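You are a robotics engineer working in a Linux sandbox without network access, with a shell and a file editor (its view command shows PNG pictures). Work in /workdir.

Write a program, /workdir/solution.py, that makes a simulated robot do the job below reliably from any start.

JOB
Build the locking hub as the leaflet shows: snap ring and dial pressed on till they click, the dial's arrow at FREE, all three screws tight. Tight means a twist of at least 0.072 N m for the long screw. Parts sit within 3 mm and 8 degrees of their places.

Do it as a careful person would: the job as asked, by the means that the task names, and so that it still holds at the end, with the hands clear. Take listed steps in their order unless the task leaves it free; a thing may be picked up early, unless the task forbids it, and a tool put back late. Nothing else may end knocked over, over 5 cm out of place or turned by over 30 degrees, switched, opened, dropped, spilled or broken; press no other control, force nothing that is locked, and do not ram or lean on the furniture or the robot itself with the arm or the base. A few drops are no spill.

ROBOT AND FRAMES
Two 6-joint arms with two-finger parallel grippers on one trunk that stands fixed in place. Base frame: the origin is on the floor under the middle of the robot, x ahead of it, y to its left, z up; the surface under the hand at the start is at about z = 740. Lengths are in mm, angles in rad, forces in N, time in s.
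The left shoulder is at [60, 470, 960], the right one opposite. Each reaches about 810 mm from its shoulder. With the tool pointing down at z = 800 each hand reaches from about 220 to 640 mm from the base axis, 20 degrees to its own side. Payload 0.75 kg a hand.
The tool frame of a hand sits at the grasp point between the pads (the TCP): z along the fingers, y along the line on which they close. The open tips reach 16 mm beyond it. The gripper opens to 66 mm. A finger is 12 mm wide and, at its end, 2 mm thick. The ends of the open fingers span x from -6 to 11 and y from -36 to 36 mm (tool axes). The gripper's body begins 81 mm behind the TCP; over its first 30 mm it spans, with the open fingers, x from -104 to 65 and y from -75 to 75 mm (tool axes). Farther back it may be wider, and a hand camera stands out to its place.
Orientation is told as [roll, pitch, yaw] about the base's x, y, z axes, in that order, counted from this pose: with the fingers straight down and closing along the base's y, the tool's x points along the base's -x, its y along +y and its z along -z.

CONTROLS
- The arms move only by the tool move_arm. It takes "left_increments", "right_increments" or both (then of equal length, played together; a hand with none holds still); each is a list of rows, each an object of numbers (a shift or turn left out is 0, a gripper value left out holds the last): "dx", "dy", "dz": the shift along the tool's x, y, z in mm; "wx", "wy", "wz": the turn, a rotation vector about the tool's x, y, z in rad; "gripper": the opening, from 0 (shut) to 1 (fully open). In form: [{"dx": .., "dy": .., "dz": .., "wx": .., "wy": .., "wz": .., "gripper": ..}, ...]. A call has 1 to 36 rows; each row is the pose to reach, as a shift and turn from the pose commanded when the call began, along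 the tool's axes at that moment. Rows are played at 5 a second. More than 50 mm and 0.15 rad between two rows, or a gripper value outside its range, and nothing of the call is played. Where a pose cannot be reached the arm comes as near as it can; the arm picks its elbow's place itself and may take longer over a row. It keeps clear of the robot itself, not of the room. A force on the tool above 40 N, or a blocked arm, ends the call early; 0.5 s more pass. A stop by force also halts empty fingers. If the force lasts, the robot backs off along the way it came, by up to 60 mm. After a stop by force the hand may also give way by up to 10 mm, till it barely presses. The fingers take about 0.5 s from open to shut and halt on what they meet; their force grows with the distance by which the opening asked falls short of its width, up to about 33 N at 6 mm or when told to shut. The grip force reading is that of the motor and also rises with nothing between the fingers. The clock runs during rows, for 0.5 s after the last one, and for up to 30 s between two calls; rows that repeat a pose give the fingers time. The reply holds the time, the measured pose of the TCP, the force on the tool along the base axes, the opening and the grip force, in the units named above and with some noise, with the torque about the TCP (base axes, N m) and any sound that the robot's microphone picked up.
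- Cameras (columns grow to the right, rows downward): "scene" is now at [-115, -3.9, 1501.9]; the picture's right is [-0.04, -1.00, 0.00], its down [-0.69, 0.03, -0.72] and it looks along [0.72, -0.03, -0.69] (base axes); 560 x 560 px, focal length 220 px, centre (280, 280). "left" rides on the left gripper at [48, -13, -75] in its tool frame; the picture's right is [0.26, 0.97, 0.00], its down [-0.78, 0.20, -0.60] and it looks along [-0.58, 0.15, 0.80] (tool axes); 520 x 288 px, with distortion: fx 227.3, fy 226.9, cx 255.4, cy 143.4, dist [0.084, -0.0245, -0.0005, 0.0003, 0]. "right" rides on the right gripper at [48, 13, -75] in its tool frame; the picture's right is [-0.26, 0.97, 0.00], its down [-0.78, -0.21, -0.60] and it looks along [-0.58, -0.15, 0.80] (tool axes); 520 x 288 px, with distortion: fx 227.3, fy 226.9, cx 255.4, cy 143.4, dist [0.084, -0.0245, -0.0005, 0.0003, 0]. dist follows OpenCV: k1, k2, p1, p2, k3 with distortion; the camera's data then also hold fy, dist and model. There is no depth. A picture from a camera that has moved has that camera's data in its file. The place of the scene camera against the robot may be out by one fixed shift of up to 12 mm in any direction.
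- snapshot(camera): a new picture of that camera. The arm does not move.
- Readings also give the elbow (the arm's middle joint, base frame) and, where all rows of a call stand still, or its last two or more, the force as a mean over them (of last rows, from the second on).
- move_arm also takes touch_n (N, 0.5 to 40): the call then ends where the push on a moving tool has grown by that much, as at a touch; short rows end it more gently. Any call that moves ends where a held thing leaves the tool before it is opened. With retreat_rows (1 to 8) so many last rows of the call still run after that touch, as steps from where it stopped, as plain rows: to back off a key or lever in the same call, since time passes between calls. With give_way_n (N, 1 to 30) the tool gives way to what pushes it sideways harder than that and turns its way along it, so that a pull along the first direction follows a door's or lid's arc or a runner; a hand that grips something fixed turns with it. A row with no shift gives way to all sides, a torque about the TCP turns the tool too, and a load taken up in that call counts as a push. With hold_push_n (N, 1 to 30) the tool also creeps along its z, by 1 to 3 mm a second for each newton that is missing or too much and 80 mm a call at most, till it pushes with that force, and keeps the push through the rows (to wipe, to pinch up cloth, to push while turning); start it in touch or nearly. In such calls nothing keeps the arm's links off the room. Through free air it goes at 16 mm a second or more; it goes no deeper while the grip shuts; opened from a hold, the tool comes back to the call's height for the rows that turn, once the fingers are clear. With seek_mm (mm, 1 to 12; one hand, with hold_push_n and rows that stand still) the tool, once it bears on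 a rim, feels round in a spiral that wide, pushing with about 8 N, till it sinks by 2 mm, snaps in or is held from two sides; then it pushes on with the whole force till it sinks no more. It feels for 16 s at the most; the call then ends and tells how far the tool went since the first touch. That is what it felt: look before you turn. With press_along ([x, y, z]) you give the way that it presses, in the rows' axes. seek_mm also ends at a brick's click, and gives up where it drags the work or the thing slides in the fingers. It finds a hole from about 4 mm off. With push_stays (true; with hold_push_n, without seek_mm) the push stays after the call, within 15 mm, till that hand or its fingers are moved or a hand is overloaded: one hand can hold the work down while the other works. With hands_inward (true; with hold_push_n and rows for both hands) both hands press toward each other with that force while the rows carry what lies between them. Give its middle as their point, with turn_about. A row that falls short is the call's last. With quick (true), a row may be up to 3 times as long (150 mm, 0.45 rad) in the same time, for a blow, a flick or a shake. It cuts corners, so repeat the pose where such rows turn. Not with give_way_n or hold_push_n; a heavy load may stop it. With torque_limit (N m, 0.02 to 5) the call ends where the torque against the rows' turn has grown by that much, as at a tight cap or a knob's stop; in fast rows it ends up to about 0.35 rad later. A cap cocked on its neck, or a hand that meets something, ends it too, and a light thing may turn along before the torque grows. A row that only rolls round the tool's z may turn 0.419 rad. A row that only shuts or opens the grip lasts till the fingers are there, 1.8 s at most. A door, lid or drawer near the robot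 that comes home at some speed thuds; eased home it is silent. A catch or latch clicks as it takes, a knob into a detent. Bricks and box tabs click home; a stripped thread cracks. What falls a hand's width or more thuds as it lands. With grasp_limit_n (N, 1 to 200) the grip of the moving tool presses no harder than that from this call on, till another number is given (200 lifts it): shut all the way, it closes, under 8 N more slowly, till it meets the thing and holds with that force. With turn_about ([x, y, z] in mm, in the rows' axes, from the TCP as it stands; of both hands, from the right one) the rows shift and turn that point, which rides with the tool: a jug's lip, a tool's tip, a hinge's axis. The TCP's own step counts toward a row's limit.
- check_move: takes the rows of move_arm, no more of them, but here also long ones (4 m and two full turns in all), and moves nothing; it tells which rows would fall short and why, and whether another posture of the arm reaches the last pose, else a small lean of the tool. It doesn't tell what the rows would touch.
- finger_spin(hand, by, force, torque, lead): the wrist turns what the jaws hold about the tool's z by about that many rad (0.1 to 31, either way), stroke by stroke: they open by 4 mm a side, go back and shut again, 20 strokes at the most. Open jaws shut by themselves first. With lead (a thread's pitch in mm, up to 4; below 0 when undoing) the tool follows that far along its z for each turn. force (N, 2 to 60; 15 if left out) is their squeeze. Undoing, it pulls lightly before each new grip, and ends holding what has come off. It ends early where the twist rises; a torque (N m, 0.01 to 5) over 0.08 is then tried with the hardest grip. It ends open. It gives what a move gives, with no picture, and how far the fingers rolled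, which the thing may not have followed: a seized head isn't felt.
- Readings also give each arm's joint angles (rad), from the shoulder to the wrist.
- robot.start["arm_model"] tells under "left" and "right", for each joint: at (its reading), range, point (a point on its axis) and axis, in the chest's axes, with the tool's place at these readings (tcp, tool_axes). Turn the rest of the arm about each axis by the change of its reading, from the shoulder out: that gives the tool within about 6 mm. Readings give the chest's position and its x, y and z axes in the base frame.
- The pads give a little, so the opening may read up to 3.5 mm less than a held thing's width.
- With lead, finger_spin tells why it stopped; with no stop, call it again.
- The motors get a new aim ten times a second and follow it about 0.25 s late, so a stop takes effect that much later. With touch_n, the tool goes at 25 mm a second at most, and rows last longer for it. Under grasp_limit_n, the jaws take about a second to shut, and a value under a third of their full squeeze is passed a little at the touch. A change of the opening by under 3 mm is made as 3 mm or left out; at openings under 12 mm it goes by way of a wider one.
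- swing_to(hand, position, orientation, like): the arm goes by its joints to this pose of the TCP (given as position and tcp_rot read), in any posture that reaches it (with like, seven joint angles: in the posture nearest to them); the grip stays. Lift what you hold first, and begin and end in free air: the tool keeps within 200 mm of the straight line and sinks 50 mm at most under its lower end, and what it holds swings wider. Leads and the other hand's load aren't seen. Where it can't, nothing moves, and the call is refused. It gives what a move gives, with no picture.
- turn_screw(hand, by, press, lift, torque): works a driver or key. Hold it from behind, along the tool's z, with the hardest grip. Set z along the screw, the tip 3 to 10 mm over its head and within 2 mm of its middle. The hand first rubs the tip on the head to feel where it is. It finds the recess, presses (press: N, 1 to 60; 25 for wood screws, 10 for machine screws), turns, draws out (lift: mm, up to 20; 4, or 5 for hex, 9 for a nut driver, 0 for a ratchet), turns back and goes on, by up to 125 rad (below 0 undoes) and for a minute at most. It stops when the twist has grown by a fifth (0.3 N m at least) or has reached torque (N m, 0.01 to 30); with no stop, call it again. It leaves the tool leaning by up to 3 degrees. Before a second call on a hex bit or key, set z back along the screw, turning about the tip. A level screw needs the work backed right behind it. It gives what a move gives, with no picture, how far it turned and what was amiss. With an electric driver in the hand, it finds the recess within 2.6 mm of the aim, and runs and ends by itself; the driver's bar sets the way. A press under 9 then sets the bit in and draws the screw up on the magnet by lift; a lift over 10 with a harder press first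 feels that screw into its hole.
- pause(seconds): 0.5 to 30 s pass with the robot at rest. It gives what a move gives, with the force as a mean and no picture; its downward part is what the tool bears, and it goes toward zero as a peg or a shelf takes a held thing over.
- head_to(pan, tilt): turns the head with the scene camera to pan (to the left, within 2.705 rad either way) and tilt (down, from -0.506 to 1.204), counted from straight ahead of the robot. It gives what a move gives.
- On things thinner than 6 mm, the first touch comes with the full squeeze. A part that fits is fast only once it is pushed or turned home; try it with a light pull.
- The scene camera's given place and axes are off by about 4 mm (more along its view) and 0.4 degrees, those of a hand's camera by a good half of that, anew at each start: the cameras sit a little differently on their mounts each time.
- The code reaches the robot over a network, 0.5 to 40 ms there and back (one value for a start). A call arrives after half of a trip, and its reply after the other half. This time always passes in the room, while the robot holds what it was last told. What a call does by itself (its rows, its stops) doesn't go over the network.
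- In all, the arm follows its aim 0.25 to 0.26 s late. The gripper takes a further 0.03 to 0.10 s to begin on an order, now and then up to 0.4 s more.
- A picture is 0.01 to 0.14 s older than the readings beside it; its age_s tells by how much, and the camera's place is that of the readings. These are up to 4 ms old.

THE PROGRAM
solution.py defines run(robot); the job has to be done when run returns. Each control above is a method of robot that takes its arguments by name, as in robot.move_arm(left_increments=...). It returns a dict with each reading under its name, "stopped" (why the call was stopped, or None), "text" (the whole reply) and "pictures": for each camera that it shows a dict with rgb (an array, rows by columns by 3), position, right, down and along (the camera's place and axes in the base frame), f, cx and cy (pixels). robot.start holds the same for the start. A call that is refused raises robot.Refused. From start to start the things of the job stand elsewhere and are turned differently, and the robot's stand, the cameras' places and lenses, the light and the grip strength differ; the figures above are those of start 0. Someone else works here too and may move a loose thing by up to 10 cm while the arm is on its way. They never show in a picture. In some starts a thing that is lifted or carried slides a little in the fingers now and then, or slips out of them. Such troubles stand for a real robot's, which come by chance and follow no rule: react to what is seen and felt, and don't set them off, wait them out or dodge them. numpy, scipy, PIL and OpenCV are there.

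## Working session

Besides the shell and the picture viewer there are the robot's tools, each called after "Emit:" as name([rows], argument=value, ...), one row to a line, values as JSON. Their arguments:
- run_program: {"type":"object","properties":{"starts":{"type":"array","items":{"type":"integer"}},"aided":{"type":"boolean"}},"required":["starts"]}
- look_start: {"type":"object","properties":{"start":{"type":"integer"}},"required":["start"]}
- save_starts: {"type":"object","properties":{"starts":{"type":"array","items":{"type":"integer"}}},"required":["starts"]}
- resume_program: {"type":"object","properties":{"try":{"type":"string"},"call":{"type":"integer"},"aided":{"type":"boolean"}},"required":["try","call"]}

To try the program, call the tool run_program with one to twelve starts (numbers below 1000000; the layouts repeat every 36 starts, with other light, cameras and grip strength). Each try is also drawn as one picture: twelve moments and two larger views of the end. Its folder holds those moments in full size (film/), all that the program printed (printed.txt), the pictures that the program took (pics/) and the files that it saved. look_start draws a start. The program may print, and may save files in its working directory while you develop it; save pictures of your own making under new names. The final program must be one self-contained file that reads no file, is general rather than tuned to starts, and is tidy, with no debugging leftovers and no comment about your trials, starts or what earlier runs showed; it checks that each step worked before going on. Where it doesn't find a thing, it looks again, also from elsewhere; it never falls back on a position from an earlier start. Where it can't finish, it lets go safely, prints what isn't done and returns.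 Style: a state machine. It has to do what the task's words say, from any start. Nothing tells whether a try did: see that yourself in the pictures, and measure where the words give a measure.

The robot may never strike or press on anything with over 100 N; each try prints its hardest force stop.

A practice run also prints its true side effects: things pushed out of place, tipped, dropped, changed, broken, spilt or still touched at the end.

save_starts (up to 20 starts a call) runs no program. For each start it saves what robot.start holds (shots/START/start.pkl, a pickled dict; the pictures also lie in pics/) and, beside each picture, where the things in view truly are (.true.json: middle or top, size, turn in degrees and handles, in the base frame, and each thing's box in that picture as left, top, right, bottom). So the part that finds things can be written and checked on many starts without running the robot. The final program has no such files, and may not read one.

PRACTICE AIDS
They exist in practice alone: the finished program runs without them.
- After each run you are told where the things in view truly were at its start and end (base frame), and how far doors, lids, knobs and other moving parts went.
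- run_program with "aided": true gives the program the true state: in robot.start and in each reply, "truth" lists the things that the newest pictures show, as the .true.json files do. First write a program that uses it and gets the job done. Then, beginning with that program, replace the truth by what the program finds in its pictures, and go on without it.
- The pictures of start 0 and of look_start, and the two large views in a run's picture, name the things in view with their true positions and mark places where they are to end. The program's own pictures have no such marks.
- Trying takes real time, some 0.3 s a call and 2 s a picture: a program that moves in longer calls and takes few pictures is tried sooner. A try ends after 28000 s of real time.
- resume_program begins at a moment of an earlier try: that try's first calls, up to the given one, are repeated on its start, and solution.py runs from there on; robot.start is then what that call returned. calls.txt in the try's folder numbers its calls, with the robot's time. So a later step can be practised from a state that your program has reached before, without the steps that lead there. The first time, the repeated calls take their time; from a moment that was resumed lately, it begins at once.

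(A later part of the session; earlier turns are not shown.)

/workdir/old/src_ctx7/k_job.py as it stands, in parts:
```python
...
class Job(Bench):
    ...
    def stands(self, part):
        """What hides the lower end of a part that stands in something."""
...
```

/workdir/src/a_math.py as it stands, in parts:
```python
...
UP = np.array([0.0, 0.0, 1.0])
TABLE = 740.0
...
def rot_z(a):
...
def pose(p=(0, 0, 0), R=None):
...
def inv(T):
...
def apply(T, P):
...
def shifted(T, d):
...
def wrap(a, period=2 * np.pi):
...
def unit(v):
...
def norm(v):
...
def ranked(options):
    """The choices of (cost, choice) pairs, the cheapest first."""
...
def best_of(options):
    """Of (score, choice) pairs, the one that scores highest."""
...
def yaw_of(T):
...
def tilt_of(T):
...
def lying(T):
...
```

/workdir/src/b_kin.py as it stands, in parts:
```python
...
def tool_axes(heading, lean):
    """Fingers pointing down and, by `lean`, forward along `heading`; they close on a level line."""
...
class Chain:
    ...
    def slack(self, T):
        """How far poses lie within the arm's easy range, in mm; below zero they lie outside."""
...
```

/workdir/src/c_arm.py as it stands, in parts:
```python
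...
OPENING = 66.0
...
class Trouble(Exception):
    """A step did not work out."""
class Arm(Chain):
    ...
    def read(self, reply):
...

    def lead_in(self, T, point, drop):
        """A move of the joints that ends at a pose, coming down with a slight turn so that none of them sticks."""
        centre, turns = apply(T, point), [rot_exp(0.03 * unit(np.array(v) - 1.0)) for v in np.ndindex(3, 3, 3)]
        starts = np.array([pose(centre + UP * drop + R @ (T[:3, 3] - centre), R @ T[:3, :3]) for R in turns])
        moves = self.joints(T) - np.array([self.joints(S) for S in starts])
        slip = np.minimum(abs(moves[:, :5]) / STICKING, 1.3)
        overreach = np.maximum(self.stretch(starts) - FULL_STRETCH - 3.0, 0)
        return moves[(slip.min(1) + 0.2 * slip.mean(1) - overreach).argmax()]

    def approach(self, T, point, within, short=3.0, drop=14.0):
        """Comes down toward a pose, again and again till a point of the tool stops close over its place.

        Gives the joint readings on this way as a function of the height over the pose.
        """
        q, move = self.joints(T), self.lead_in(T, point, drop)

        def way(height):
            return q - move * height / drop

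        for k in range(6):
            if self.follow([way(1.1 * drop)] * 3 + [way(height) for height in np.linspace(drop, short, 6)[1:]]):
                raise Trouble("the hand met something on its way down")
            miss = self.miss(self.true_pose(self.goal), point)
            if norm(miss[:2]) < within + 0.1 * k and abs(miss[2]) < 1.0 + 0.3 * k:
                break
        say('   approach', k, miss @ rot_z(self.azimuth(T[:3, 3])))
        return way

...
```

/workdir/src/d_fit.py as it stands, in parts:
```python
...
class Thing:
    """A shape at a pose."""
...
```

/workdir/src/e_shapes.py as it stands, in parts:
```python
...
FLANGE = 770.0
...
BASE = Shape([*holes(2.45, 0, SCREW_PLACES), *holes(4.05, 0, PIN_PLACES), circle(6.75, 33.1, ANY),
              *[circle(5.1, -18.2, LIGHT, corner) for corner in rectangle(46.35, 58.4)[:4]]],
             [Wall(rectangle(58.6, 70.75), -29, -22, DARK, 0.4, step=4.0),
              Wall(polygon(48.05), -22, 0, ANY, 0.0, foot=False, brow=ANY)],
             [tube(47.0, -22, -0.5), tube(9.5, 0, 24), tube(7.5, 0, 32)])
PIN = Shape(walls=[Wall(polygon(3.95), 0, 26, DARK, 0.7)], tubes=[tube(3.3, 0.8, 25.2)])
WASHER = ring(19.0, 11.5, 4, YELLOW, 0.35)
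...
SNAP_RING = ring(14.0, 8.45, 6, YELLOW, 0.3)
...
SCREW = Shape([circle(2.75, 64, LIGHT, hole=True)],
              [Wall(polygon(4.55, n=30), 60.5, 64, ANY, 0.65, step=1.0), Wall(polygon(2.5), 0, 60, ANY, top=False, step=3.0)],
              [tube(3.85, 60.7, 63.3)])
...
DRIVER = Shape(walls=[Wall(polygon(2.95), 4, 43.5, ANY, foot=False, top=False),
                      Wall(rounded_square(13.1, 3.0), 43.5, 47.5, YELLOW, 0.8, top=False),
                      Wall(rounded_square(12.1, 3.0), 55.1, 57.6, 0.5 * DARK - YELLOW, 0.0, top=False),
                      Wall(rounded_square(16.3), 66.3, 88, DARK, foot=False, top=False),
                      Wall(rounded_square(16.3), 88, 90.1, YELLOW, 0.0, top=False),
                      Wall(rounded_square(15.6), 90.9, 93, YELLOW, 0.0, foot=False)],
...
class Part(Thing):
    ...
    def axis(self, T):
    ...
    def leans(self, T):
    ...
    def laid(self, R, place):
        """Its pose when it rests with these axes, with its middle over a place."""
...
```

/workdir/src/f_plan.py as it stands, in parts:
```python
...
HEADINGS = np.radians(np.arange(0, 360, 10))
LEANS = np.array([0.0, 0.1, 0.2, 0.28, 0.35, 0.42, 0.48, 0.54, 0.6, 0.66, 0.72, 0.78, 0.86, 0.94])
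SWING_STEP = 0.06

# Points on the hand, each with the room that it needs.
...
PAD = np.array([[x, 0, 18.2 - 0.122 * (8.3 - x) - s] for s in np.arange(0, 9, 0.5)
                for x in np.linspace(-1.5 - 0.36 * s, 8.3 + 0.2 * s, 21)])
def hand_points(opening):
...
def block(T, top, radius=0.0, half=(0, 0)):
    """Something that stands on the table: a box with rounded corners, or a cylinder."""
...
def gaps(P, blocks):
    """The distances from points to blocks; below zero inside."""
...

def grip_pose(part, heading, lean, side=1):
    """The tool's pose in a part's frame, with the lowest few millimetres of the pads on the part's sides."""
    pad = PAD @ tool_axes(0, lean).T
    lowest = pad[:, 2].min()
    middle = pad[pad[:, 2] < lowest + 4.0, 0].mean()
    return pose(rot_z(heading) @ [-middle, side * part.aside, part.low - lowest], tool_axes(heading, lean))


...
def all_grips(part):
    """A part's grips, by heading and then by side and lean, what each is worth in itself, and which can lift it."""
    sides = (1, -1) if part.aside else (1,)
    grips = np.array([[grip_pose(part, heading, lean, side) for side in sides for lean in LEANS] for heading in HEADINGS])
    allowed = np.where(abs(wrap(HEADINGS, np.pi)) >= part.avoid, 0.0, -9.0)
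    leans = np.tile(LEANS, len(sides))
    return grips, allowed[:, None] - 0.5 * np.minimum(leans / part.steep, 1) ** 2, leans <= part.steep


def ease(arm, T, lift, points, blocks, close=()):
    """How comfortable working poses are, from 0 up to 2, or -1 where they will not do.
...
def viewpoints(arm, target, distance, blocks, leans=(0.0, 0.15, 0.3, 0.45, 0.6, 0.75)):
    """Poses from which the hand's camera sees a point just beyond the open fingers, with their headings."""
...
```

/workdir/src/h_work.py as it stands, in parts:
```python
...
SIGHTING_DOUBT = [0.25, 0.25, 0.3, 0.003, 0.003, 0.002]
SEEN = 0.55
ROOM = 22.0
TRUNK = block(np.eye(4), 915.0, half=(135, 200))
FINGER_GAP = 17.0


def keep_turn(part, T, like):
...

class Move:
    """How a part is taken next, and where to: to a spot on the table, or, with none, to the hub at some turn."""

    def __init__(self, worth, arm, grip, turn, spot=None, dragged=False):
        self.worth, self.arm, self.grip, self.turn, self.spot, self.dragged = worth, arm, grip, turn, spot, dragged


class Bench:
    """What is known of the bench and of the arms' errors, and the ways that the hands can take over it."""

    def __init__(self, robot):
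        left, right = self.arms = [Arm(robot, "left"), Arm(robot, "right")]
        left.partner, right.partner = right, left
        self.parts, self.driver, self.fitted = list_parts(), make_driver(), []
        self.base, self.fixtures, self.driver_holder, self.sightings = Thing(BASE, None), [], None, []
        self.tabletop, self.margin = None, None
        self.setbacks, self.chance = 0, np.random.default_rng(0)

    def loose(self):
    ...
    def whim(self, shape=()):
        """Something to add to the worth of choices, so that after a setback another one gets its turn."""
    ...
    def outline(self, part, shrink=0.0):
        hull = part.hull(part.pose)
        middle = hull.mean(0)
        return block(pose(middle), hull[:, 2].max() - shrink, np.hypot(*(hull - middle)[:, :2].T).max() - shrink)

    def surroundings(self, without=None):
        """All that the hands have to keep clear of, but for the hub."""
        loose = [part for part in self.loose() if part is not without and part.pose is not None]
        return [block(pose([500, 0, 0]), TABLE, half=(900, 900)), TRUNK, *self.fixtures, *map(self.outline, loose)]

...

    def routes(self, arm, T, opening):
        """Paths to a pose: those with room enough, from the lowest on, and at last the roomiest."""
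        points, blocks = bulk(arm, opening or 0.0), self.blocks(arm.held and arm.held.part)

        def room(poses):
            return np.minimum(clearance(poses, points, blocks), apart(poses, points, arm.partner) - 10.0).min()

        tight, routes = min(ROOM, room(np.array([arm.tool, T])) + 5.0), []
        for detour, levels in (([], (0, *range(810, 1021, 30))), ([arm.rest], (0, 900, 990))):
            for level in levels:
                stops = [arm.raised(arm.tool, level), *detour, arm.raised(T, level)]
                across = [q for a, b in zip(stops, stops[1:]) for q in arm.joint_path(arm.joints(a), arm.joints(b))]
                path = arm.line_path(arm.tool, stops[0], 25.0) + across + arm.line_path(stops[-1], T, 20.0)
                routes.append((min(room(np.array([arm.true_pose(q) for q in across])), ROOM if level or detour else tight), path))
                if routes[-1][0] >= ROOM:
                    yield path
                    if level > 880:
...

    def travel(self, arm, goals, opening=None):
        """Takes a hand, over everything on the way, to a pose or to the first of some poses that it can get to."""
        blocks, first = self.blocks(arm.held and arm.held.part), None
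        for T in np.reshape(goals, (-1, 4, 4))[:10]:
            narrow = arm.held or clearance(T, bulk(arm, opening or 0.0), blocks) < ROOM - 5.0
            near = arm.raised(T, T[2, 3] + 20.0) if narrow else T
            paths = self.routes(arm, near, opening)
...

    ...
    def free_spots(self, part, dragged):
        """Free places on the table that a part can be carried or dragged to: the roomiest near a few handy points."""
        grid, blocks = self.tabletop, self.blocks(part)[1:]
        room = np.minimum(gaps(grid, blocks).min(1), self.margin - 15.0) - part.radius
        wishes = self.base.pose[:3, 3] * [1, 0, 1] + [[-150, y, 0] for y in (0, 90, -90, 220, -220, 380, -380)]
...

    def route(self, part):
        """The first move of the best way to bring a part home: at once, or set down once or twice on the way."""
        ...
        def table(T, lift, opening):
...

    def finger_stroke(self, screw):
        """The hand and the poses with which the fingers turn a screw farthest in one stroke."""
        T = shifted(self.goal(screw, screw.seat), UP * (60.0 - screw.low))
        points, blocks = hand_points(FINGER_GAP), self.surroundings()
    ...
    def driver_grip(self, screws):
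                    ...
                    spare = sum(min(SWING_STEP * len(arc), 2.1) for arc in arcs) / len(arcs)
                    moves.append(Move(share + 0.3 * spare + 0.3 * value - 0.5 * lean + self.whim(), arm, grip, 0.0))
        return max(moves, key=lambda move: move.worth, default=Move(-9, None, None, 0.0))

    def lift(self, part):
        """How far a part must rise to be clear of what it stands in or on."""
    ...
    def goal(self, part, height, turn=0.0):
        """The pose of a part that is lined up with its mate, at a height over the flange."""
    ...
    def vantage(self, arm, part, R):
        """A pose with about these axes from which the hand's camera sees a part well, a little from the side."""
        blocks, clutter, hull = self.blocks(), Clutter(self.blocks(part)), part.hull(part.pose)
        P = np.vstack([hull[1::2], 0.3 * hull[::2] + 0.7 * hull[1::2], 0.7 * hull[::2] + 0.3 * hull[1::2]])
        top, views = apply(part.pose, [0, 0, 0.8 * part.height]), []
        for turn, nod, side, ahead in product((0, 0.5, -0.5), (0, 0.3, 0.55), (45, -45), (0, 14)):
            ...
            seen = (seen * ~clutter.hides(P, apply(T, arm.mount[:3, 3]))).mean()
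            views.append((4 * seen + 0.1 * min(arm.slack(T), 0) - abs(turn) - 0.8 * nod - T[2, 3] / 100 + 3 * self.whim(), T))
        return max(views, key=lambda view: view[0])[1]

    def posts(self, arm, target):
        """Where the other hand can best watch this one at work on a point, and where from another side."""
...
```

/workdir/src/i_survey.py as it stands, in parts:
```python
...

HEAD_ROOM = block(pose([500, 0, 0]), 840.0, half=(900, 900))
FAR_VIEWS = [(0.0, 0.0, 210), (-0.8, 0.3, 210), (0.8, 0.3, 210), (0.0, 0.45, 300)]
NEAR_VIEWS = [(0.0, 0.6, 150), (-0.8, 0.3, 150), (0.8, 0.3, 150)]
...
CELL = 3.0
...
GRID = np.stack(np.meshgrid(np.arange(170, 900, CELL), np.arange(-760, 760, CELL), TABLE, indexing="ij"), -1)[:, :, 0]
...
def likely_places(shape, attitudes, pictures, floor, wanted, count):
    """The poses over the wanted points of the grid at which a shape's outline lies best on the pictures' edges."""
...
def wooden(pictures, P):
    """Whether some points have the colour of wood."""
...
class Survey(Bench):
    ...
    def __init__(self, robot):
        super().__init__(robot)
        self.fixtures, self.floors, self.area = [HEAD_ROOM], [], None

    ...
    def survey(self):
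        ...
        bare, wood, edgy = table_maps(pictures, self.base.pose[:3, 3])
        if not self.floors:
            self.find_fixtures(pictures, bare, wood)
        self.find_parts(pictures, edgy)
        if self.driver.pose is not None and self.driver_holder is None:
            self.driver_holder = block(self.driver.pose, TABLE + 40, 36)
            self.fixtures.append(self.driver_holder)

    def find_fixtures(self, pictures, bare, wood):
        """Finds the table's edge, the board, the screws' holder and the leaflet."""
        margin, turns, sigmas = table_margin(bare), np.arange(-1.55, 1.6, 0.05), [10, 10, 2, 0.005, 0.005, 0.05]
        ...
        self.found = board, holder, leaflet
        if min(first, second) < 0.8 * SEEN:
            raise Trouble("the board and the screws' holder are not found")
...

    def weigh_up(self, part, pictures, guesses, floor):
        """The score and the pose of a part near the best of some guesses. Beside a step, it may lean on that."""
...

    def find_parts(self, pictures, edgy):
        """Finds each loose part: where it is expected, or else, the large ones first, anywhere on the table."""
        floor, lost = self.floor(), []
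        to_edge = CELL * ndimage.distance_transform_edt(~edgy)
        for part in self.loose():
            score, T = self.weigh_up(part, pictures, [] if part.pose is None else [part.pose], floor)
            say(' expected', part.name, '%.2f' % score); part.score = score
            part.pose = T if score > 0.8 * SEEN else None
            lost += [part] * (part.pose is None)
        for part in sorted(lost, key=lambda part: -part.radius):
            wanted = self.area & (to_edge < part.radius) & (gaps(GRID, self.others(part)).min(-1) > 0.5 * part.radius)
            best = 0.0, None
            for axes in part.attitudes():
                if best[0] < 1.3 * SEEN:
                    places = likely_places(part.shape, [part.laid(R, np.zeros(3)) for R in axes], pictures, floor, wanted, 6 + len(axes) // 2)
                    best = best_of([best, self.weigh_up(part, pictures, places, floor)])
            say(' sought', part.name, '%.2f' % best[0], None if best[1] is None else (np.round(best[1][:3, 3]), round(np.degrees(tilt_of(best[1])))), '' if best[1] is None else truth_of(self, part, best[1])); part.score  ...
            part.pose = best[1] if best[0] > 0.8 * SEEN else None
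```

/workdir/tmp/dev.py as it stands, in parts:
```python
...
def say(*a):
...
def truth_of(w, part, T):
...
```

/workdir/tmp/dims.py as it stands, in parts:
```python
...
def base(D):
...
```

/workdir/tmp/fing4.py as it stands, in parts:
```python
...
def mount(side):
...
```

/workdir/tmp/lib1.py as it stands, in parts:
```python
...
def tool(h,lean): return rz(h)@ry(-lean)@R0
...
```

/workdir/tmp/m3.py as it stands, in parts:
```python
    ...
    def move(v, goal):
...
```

```bash
cd /workdir && cat tmp/fv.py; for r in 0 2 3 9; do echo "== $r"; awk '/PLAN hub cover/{f=1} /PLAN long screw/{f=0} f' runs/045_start$r/dbg.txt | grep -v 'calibrated\|approach\|push\|  hub ' | cut -c1-200 | head -24; done
```

```text
# view fits of a run: fv.py run idx,... [crop] [-n] [cols]
exec(open('/workdir/tmp/env.py').read())
run=rundir(sys.argv[1]); P=stream(run+'/pics.pkl'); F=stream(run+'/fits2.pkl') if glob.glob(run+'/fits2.pkl') else []
idx=[int(x) for x in sys.argv[2].split(',')]
crop=int(sys.argv[3]) if len(sys.argv)>3 else 200; ims=[]; cols=4 if len(idx)>6 or len(idx)==4 else 3
def pic(e):
    p=Picture(e['pic'],e['place']); p.blocked=np.unpackbits(e['blocked'])[:p.blocked.size].reshape(p.blocked.shape); return p
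for i in idx:
    p=pic(P[i]); fs=[f for f in F if f[0]==i]
    if fs:
        _,place,ts=fs[-1]; ts=[t for t in ts if t[0]]; shown=[(globals()[n],T) for n,T,s in ts if s] or [(globals()[ts[0][0]],ts[0][1])]
        c=apply(shown[-1][1],[0,0,50 if shown[-1][0] is SCREW else 8])
        ims.append(overlay(p,shown,crop,1320//cols,c,i,'-n' not in sys.argv,place,[(globals()[n],T) for n,T,s in ts if not s]))
    else: ims.append(overlay(p,[],crop,1320//cols,apply(P[i]['tool'],[0,0,25]),i))
grid(ims,cols)
== 0
PLAN hub cover right worth 1.91 lean 0.28 heading 10 turn 0 None False t 720
  first pic 121 score 0.84 [-1.4 -4.6 -0.6 -0.3  0.2 -0.8] TRUE 598 -135 z740..760 yaw 53 tilt 0
  second pic 122 score [0.83 0.82] [-0.2  0.5  0.8 -0.   0.1  0.1] [ 600.32 -138.79  740.17]
  miss [-0.06  0.35 -0.84]
  width 39.9 force 33.0
  hand pics [123] part [0.74] hub [] w 39.5 slid [ 3.1  0.7  0.   1.  -4.1  0.2]
== h9 call 483 t 743 real 927
  hand pics [125, 126] part [0.71 0.62] hub [0.93 0.83 0.43 0.7  0.   0.55 0.   0.56] w 39.5 slid [ 0.2 -0.1 -0.1  0.1 -0.3 -0.1]
    off [-2.2 -2.  58.2 -0.  -0.6  0.2] cams [ 0.1  0.5 -0.4  0.3 -0.   0. ] [-0.   0.1  0.1 -0.  -0.  -0. ] TRUE 494 -67 z827..848 yaw 0 tilt 0
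    stroke [-0.46  0.49  0.59]
  hand pics [127, 128] part [0.73 0.76] hub [0.98 0.84 0.37 0.63 0.   0.49 0.   0.44] w 39.5 slid [ 0.1 -0.  -0.   0.1 -0.3  0.2]
    off [-0.5 -0.4 49.9  0.3 -0.4  0.1] cams [-0.  -0.3  0.3  0.1  0.   0. ] [-0.1  0.2 -0.1 -0.  -0.   0. ] TRUE 496 -65 z819..839 yaw 0 tilt 0
== i9 call 497 t 768 real 971
  inspect pics [129, 130] part [0.78 0.77] hub [0.9  0.83 0.5  0.59 0.   0.   0.82 0.57] off [-0.9 -0.9  0.9  0.1 -0.   1.1] TRUE 495 -65 z804..824 yaw 1 tilt 0
== n9 call 503 t 774 real 982
== c10 call 503 t 774 real 982
== 2
== 3
PLAN hub cover right worth 1.83 lean 0.35 heading 50 turn 0 None False t 583
  first pic 112 score 0.87 [ 5.  -5.  -0.9  0.1 -0.3 -0.3] TRUE 589 -146 z740..760 yaw -17 tilt 0
  second pic 113 score [0.86 0.85] [-0.5  0.4  0.9 -0.1  0.2  0.1] [ 591.96 -151.7   740.08]
  miss [-0.94  0.33 -2.29]
  width 40.5 force 32.6
  hand pics [114] part [0.63] hub [] w 40.2 slid [ 0.5  0.9 -0.2  1.9 -0.7  1.6]
== h9 call 428 t 610 real 747
  hand pics [116, 117] part [0.68 0.65] hub [0.85 0.73 0.78 0.71 0.   0.47 0.   0.56] w 40.2 slid [-0.   0.2 -0.1  0.5 -0.8 -0.7]
    off [-0.4 -0.3 62.5  0.  -0.8 -0.6] cams [ 0.6  0.  -0.4  0.2  0.1  0.1] [ 0.2  0.  -0.  -0.  -0.  -0. ] TRUE 496 -15 z830..852 yaw -1 tilt 1
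    stroke [ 1.36 -0.05  1.82]
  hand pics [118, 119] part [0.77 0.66] hub [0.78 0.71 0.82 0.72 0.   0.54 0.   0.09] w 40.2 slid [ 0.2  0.1  0.   0.2 -0.7 -0.4]
    off [ 1.5  1.2 50.8  0.4 -1.3 -0.4] cams [0.  0.3 0.2 0.2 0.1 0.1] [ 0.   0.2  0.  -0.  -0.   0. ] TRUE 498 -13 z819..841 yaw 0 tilt 1
    stroke [ 0.74 -0.46  1.95]
  hand pics [120, 121] part [0.76 0.64] hub [0.8  0.72 0.8  0.7  0.   0.54 0.   0.29] w 39.8 slid [ 0.6  0.4  0.   1.1 -1.3  0. ]
    off [ 1.6  0.1 50.9  1.6 -1.2  0.2] cams [ 0.2 -0.3 -0.  -0.   0.   0. ] [-0.1  0.   0.  -0.  -0.  -0. ] TRUE 498 -14 z818..842 yaw 0 tilt 2
    stroke [0.38 0.15 1.61]
  hand pics [122, 123] part [0.74 0.65] hub [0.79 0.7  0.72 0.7  0.   0.61 0.   0.19] w 39.8 slid [ 0.1  0.1 -0.   0.3 -0.2  0.2]
    off [-0.6 -0.3 50.8  0.6 -0.2 -0.3] cams [-0.1 -0.2 -0.   0.1  0.  -0.1] [ 0.1  0.2  0.1 -0.  -0.  -0. ] TRUE 496 -15 z820..840 yaw 0 tilt 0
== i9 call 460 t 654 real 877
  inspect pics [124, 125] part [0.83 0.76] hub [0.89 0.72 0.54 0.55 0.   0.   0.96 0.61] off [-0.2  0.5  0.8  0.2  0.   0.2] TRUE 496 -14 z804..824 yaw 0 tilt 0
== n9 call 467 t 662 real 888
== c10 call 467 t 662 real 888
== 9
PLAN hub cover right worth 0.59 lean 0.78 heading 180 turn 150 [ 502. -135.] True t 568
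  first pic 111 score 0.87 [-6.4 -1.9 -2.4 -0.2 -0.  -0.2] TRUE 661 -126 z740..760 yaw 176 tilt 0
  second pic 112 score [0.85 0.77] [ 0.8 -0.2  0.2 -0.2 -0.1  0. ] [ 666.78 -124.24  737.78]
  miss [0.61 0.47 0.31]
  width 36.9 force 28.6
PLAN hub cover right worth 0.99 lean 0.00 heading 0 turn 0 [412.   0.] False t 605
  first pic 113 score 0.84 [-3.2 -0.4  1.5  0.9  0.6  3. ] TRUE 504 -139 z740..760 yaw 153 tilt 0
  second pic 114 score [0.83 0.78] [-0.2 -0.2 -1.1 -0.1 -0.1  0.3] [ 510.88 -137.47  740.38]
  miss [-0.27 -1.09 -3.  ]
  width 39.9 force 27.9
  hand pics [115] part [0.78] hub [] w 39.9 slid [ 0.1 -0.2 -0.4 -0.8 -1.1 -0.5]
  hand pics [116] part [0.75] hub [] w 39.5 slid [-1.   0.7 -0.3  1.7  2.3 -0.8]
PLAN hub cover left worth 1.37 lean 0.35 heading -60 turn 0 None False t 645
  first pic 117 score 0.88 [-0.1 -1.9  0.   0.4 -0.4  0.4] TRUE 406 -1 z740..760 yaw 0 tilt 0
  second pic 118 score [0.87 0.88] [-0.5  0.2  0.6  0.1  0.2  0. ] [411.97  -1.21 740.63]
  miss [ 0.8   0.83 -1.14]
  [454] STOPPED: stopped in row 1 (left hand): the force on the tool passed its limit at 40 N (the readings are from after the stop); the commanded pose is now the mea
  width 41.4 force 0.7
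  hand pics [119] part [0.18] hub [] w 41.0 slid [ 0.  -0.6  1.2 -1.5 -0.1  0.6]
== h9 call 457 t 675 real 817
  hand pics [121, 122] part [0.07 0.13] hub [0.94 0.82 0.87 0.8  0.   0.59 0.   0.85] w 41.0 slid [  1.   -2.4   1.2 -10.3  -4.9   0.7]
    off [  1.9  -2.2  66.3 -10.7  -5.1   0.6] cams [ 0.1 -0.2  0.1 -0.1 -0.   0. ] [ 0.8  0.1  0.4 -0.  -0.  -0. ] TRUE 405 0 z740..760 yaw -1 tilt 0
    stroke [ 0.42 -0.36  1.94]
  hand pics [123, 124] part [0.04 0.25] hub [0.92 0.73 0.96 0.79 0.   0.59 0.   0.91] w 41.0 slid [ 0.8 -2.  -2.8 -1.7 -0.3 -0.2]
```

```bash
cd /workdir && cat tmp/o1.txt tmp/o2.txt | grep -v '  t ' | cut -c1-100; python3 - <<'EOF'
def edit(path, *pairs):
    s=open(path).read()
    for a,b in pairs:
        assert s.count(a)==1,(path,a,s.count(a))
        s=s.replace(a,b)
    open(path,'w').write(s)
def between(path,a,b,new):
    s=open(path).read(); i=s.index(a); j=s.index(b,i) if b else len(s)
    open(path,'w').write(s[:i]+new+s[j:])

# ---- arm: approach along an axis
edit('src/c_arm.py',
 ("def lead_in(self, T, point, drop):","def lead_in(self, T, point, drop, up):"),
 ("pose(centre + UP * drop + R @","pose(centre + up * drop + R @"),
 ("def approach(self, T, point, within, short=3.0, drop=14.0):","def approach(self, T, point, within, short=3.0, drop=14.0, up=UP):"),
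 ("self.lead_in(T, point, drop)","self.lead_in(T, point, drop, up)"))

# ---- plan
edit('src/f_plan.py',
 ('''def grip_pose(part, heading, lean, side=1):
    """The tool's pose in a part's frame, with the lowest few millimetres of the pads on the part's sides."""
    pad = PAD @ tool_axes(0, lean).T
    lowest = pad[:, 2].min()
    middle = pad[pad[:, 2] < lowest + 4.0, 0].mean()
    return pose(rot_z(heading) @ [-middle, side * part.aside, part.low - lowest], tool_axes(heading, lean))
''','''def pinch_pose(place, heading, lean):
    """The tool's pose with the lowest few millimetres of the pads round a place, and their ends level with it."""
    pad = PAD @ tool_axes(0, lean).T
    lowest = pad[:, 2].min()
    middle = pad[pad[:, 2] < lowest + 4.0, 0].mean()
    return pose(place - rot_z(heading) @ [middle, 0, lowest], tool_axes(heading, lean))


def grip_pose(part, heading, lean, side=1):
    """The tool's pose in the frame of a part that stands."""
    return pinch_pose(rot_z(heading) @ [0, side * part.aside, part.low], heading, lean)


def lying_grips(part, T):
    """The tool's poses in the frame of a rod that lies at T: near its upper end, with the fingertips just off the ground."""
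    place = apply(T, [0, 0, part.height - (6.5 if part.shape is PIN else 11.0)]) - UP * (part.radius - 0.8)
    along = np.arctan2(T[1, 2], T[0, 2])
    return inv(T) @ np.array([pinch_pose(place, along + turn, lean) for turn in (0, np.pi) for lean in SLANTS])


def tips_height(grip):
    """How far over a part's underside the fingertips end."""
    return apply(grip, PAD)[:, 2].min()
'''),
 ("SWING_STEP = 0.06\n","SLANTS = (-0.68, -0.6, -0.53, 0.0, 0.3, 0.55, 0.8, 0.88, 0.95)\nTURNS = np.array([pose(R=rot_z(turn)) for turn in HEADINGS])\nSWING_STEP = 0.06\n"),
 ("    return grips, allowed[:, None] - 0.5 * np.minimum(leans / part.steep, 1) ** 2, leans <= part.steep",
  "    cost = 0.5 * np.minimum(leans / part.steep, 1) ** 2 + 3.0 * np.maximum(leans - 0.72, 0) * (leans <= part.steep)\n    return grips, allowed[:, None] - cost, leans <= part.steep"))

# ---- bench
between('src/h_work.py','class Move:','class Bench:','''class Move:
    """How a part is taken next, and where to: to a place on the table, or, with none, to the hub at some turn."""

    def __init__(self, worth, arm, grip, turn=0.0, place=None, dragged=False):
        self.worth, self.arm, self.grip, self.turn, self.place, self.dragged = worth, arm, grip, turn, place, dragged


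NO_MOVE = Move(-9.0, None, None)


def best_move(moves):
    return max(moves, key=lambda move: move.worth, default=NO_MOVE)


''')
edit('src/h_work.py',
 ('''        self.base, self.fixtures, self.driver_holder, self.sightings = Thing(BASE, None), [], None, []
        self.tabletop, self.margin = None, None
''','''        self.base, self.sightings = Thing(BASE, None), []
        self.floors, self.holders, self.tall = [], {}, [HEAD_ROOM]
        self.tabletop, self.margin = None, None
'''),
 ("TRUNK = block(np.eye(4), 915.0, half=(135, 200))\n","TRUNK = block(np.eye(4), 915.0, half=(135, 200))\nTABLE_TOP = block(pose([500, 0, 0]), TABLE, half=(900, 900))\nHEAD_ROOM = block(pose([500, 0, 0]), 840.0, half=(900, 900))\n"),
 ("[block(pose([500, 0, 0]), TABLE, half=(900, 900)), TRUNK, *self.fixtures, *map(self.outline, loose)]","[TABLE_TOP, TRUNK, *self.floors, *self.holders.values(), *self.tall, *map(self.outline, loose)]"),
 ('''        hull = part.hull(part.pose)
        middle = hull.mean(0)
''','''        hull = part.hull(part.pose)
        middle = hull.mean(0)
        if lying(part.pose):
            along = rot_z(np.arctan2(part.pose[1, 2], part.pose[0, 2]))
            return block(pose(middle, along), hull[:, 2].max(), half=(part.height / 2, part.radius))
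'''),
 ('''    def routes(self''','''    def grounds(self):
        """What a part could rest on."""
        plate = block(self.base.pose, FLANGE - 22, half=(59, 71))
        return np.array([TABLE_TOP, *self.floors, plate, block(self.base.pose, FLANGE, 48)])

    def grounded(self, part):
        """A part's pose, moved onto what it rests on if it was measured a little over or under that."""
        hull, grounds = part.hull(part.pose), self.grounds()
        lowest = hull[hull[:, 2].argmin()]
        place = lowest if part.leans(part.pose) else hull.mean(0)
        rises = grounds[gaps(np.r_[place[:2], TABLE - 1], grounds) < 0, 6] - lowest[2]
        rise = rises[abs(rises).argmin()]
        return shifted(part.pose, UP * rise) if abs(rise) < 7 and part is not self.driver else part.pose

    def routes(self'''),
 ("self.margin - 15.0)","self.margin - 25.0)"))
between('src/h_work.py','    def route(self','    def finger_stroke','''    def comfort(self, part, poses, lift, opening):
        """For each arm, how comfortable these poses are for the hand that takes a part."""
        outside, hub = self.surroundings(part), self.hub(1.5)
        return np.array([ease(arm, poses, lift, hand_points(opening), outside, hub) for arm in self.arms])

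    def route(self, part):
        """The first move of the best way to bring a part home: at once, or set down once or twice on the way."""
        grips, worth, lifts = all_grips(part)

        def turned(E):
            return np.array([np.roll(E, -k, 1) for k in range(len(HEADINGS))])

        def both(A, B, allowed=lifts):
            return np.where((np.minimum(A, B) >= 0) & allowed, np.minimum(A, B) + 0.15 * np.maximum(A, B) + worth, -9)

        def best(value, step=1, spot=None, dragged=False):
            value = value + self.whim(value.shape) / 2 + self.whim((2, 1, 1))
            k, side, heading, j = np.unravel_index(value.argmax(), value.shape)
            place = None if spot is None else spot @ TURNS[k]
            return Move(value.max(), self.arms[side], grips[heading, j], HEADINGS[k * step], place, dragged)

        here = self.comfort(part, part.pose @ grips, self.lift(part) + 5, part.opening)
        here = np.minimum(here, np.maximum(here - 1.2 * abs((part.pose @ grips)[..., 2, 1]), 0))
        step = max(1, round(part.period / HEADINGS[1]))
        homes = turned(self.comfort(part, self.goal(part, part.free) @ grips, part.entry - part.free + 25, part.span + 4))[::step]
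        moves = [best(both(here, homes), step)]
        if moves[0].worth < 1.5 and part.shape is not SCREW:
            slides = not lifts.all() and part.pose[2, 3] < TABLE + 4
            spots = [(spot, dragged) for dragged in (False, True)[:1 + slides] for spot in self.free_spots(part, dragged)]
            tables = [turned(self.comfort(part, spot @ grips, 30, part.opening)) for spot, _ in spots]
            last = [both(E, homes.max(0)).max((1, 2, 3)) for E in tables]
            slight = (abs(wrap(HEADINGS - yaw_of(part.pose))) < 0.6)[:, None, None, None]
            for (spot, dragged), E, end in zip(spots, tables, last):
                first = both(here, E, slight if dragged else lifts)
                further = [(E, end), max(zip(tables, last), key=lambda pair: pair[1].max())]
                later = np.array([max(np.minimum(both(A, B).max((1, 2, 3)), e).max() for B, e in further) for A in E])
                for cost, onward in ((0.35, end[:, None, None, None]), (0.7, later[:, None, None, None])):
                    moves.append(best(np.minimum(first, onward) + 0.1 * (first + onward - 4) - cost, 1, spot, dragged))
        return best_move(moves)

    def raising(self, part, T):
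        """The first move for a rod that lies at T: slantwise to the hub or to stand on the table, or else to lie handier."""
        grips, moves = lying_grips(part, T), []
        slantwise = grips[:, 2, 2] < -0.48

        def comfort(places, lift=30.0):
            return self.comfort(part, places[:, None] @ grips, lift, part.opening)

        def low(places):
            E = comfort(places)
            return E + 0.7 * (E >= 0)

        release = part.free + max(part.low - min(map(tips_height, grips[slantwise])), 0)
        homes = np.where(slantwise, comfort(self.goal(part, release) @ TURNS, part.entry - release + 25), -1)
        here, options = low(T[None]), [(0.0, [None] * len(TURNS), homes)]
        for spot in self.free_spots(part, False):
            places = np.array([part.laid(turn[:3, :3] @ T[:3, :3], spot[:3, 3]) for turn in TURNS])
            onward = np.minimum(low(places), homes.max(1, keepdims=True)).max((0, 2))
            options.append((0.7, places, np.minimum(low(places), onward[:, None])))
            if part.shape is PIN:
                options.append((0.4, spot @ TURNS, np.where(slantwise, comfort(spot @ TURNS), -1)))
        for cost, places, E in options:
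            value = np.where(np.minimum(here, E) >= 0, np.minimum(here, E) + 0.15 * (here + E - 4), -9) - cost
            value += 0.6 * -grips[:, 2, 2] * slantwise + self.whim(value.shape) / 2
            side, k, j = np.unravel_index(value.argmax(), value.shape)
            moves.append(Move(value.max(), self.arms[side], grips[j], HEADINGS[k], places[k]))
        return best_move(moves)

    def way_down(self, arm):
        """The handiest place at which the held part can be stood on the table."""
        part, grip, moves = arm.held.part, inv(arm.held.pose), []
        for spot in self.free_spots(part, False):
            comfort = ease(arm, spot @ TURNS @ grip, 30, hand_points(part.opening), self.surroundings(), self.hub())
            moves.append(Move(comfort.max() + self.whim(), arm, grip, 0.0, spot @ TURNS[comfort.argmax()]))
        return best_move(moves)

''')
edit('src/h_work.py',
 ("T = shifted(self.goal(screw, screw.seat), UP * (60.0 - screw.low))","T = self.goal(screw, OVER_COVER - screw.low)"),
 ("FINGER_GAP = 17.0\n","FINGER_GAP = 17.0\nOVER_COVER = 56.4\n"),
 ("arm, grip, 0.0))\n        return max(moves, key=lambda move: move.worth, default=Move(-9, None, None, 0.0))","arm, grip))\n        return best_move(moves)"),
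 ('''"""A pose with about these axes from which the hand's camera sees a part well, a little from the side."""''','''"""Poses with about these axes from which the hand's camera sees a part a little from the side, the best first."""'''),
 ("top, views = apply(part.pose, [0, 0, 0.8 * part.height]), []","top, views = apply(part.pose, [0, 0, (0.5 if lying(part.pose) else 0.8) * part.height]), []"),
 ("views.append((4 * seen + 0.1 * min(arm.slack(T), 0) - abs(turn) - 0.8 * nod - T[2, 3] / 100 + 3 * self.whim(), T))\n        return max(views, key=lambda view: view[0])[1]",
  "views.append((abs(turn) + 0.8 * nod + T[2, 3] / 100 - 4 * seen - 0.1 * min(arm.slack(T), 0) + 3 * self.whim(), T))\n        return ranked(views)"))
between('src/h_work.py','    def posts(self',None,'''    def posts(self, arm, target, unlike=None):
        """Where the other hand can watch this one at work on a point, the best first; maybe unlike a camera's place."""
        eye, points, blocks = arm.partner, hand_points(OPENING)[::2, :3], self.blocks(arm.held and arm.held.part)
        hand = apply(arm.tool, points)
        hand, spindle, posts = np.vstack([hand, hand + UP * 50, hand - UP * 25]), [self.hub()[2]], []
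        off_centre = norm((target - self.base.pose[:3, 3])[:2]) > 8
        for distance in (200, 225, 250, 300):
            for turn, lean, T in viewpoints(eye, (target + self.base.pose[:3, 3]) / 2, distance, blocks):
                room, ray = cdist(apply(T, points), hand).min(), unit(apply(T, eye.mount[:3, 3]) - target)
                crosswise = abs(unit(ray[:2]) @ arm.tool[:2, 1])
                hidden = off_centre and gaps(target + ray * np.arange(15, 60, 5)[:, None], spindle).min() < 8
                worth = min(room, 62) / 10 + 2 * crosswise - 2 * hidden - 2 * abs(lean - 0.45) - 0.4 * abs(turn) - distance / 80
                if unlike is not None:
                    worth += 8 * min(norm(ray - unit(unlike - target)), 0.7)
                posts.append((3 * self.whim() - worth, T))
        return ranked(posts)
''')
edit('src/h_work.py',
 ('''        blocks, first = self.blocks(arm.held and arm.held.part), None
''','''        blocks, first = self.blocks(arm.held and arm.held.part), None
        if not len(goals):
            raise Trouble("there is no room for the hand")
'''))

# ---- survey
edit('src/i_survey.py',
 ("HEAD_ROOM = block(pose([500, 0, 0]), 840.0, half=(900, 900))\n",""),
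 ("self.fixtures, self.floors, self.area = [HEAD_ROOM], [], None","self.area, self.stores = None, {}"),
 ('''        if not self.floors:
            self.find_fixtures(pictures, bare, wood)
        self.find_parts(pictures, edgy)
        if self.driver.pose is not None and self.driver_holder is None:
            self.driver_holder = block(self.driver.pose, TABLE + 40, 36)
            self.fixtures.append(self.driver_holder)
''','''        if not self.find_fixtures(pictures, bare, wood) and not self.floors:
            raise Trouble("the board and the screws' holder are not found")
        self.find_parts(pictures, edgy)
        if self.driver.pose is not None:
            self.holders[DRIVER] = block(self.driver.pose, TABLE + 40, 36)
'''),
 ('''the screws' holder and the leaflet."""''','''the screws' holder and the leaflet; tells whether it did."""'''))
between('src/i_survey.py','        if min(first, second) < 0.8','    def weigh_up','''        if min(first, second) < SEEN:
            return False
        board, holder = (pose([*T[:2, 3], TABLE], rot_z(yaw_of(T))) for T in (board, holder))
        self.stores = {WASHER: [board @ pose([-35, 10, 24])], SNAP_RING: [board @ pose([-40, -60, 24])],
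                       SCREW: [holder @ pose([0, y, 12]) for y in (-40, 0, 40)]}
        self.floors = [block(board, TABLE + 12, half=(75, 100)), block(board @ pose([0, 70, 0]), TABLE + 18, half=(50, 14)),
                       block(self.stores[WASHER][0], TABLE + 24, 11), block(self.stores[SNAP_RING][0], TABLE + 24, 8),
                       block(holder, TABLE + 12, half=(30, 70))]
        self.holders[SCREW] = block(holder, TABLE + 52, half=(15, 60))
        self.tall = [block(leaflet, TABLE + 53 * (k + 1), half=(105 - 17 * k, 230)) for k in range(5)]
        self.area, sparse = (margin > 10) & (GRID[..., 0] < 780), np.s_[::5, ::5]
        self.tabletop, self.margin = GRID[sparse][self.area[sparse]], margin[sparse][self.area[sparse]]
        return True

    def others(self, part):
        """What a part cannot stand in the midst of."""
        known = [other for other in (*self.parts, self.driver) if other.pose is not None and other is not part]
        return [*self.tall, *(b for shape, b in self.holders.items() if shape is not part.shape), *map(self.outline, known)]

    def possible(self, part, T, pictures):
        """Whether a part can have this pose: not inside something else, and no edge of wood that looks like a rod."""
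        inside = gaps(np.r_[part.hull(T).mean(0)[:2], TABLE], self.others(part)).min() < 0.4 * part.radius
        return not (inside or lying(T) and wooden(pictures, part.axis(T)))

''')
between('src/i_survey.py','    def find_parts(',None,'''    def find_parts(self, pictures, edgy):
        """Finds each loose part: where it was, or else, the large ones first, in its store or anywhere on the table."""
        grounds, to_edge = self.grounds(), CELL * ndimage.distance_transform_edt(~edgy)
        floor = GRID + UP * np.where(gaps(GRID - UP, grounds) < 0, grounds[:, 6] - TABLE, 0).max(-1, keepdims=True)
        for part in self.loose():
            score, T = self.weigh_up(part, pictures, [] if part.pose is None else [part.pose], floor)
            if part.pose is not None: say(' expected', part.name, '%.2f' % score); part.score = score
            part.pose = T if score > FAINT else None
        for part in sorted((part for part in self.loose() if part.pose is None), key=lambda part: -part.radius):
            wanted = self.area & (to_edge < part.radius) & (gaps(GRID, self.others(part)).min(-1) > 0.5 * part.radius)
            best = self.weigh_up(part, pictures, self.stores.get(part.shape, []), floor)
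            for axes in part.attitudes() if best[0] < FAINT else []:
                if best[0] < 1.3 * SEEN:
                    attitudes = [part.laid(R, np.zeros(3)) for R in axes]
                    places = likely_places(part.shape, attitudes, pictures, floor, wanted, 6 + len(axes) // 2)
                    best = best_of([best, self.weigh_up(part, pictures, places, floor)])
            say(' sought', part.name, '%.2f' % best[0], None if best[1] is None else (np.round(best[1][:3, 3]), round(np.degrees(tilt_of(best[1])))), '' if best[1] is None else truth_of(self, part, best[1])); part.score = best[0]
            part.pose = best[1] if best[0] > FAINT else None
''')
edit('src/h_work.py',("SEEN = 0.55\n","SEEN, FAINT, UNSEEN = 0.55, 0.44, 0.33\n"))
EOF
```

```text
(no output)
```

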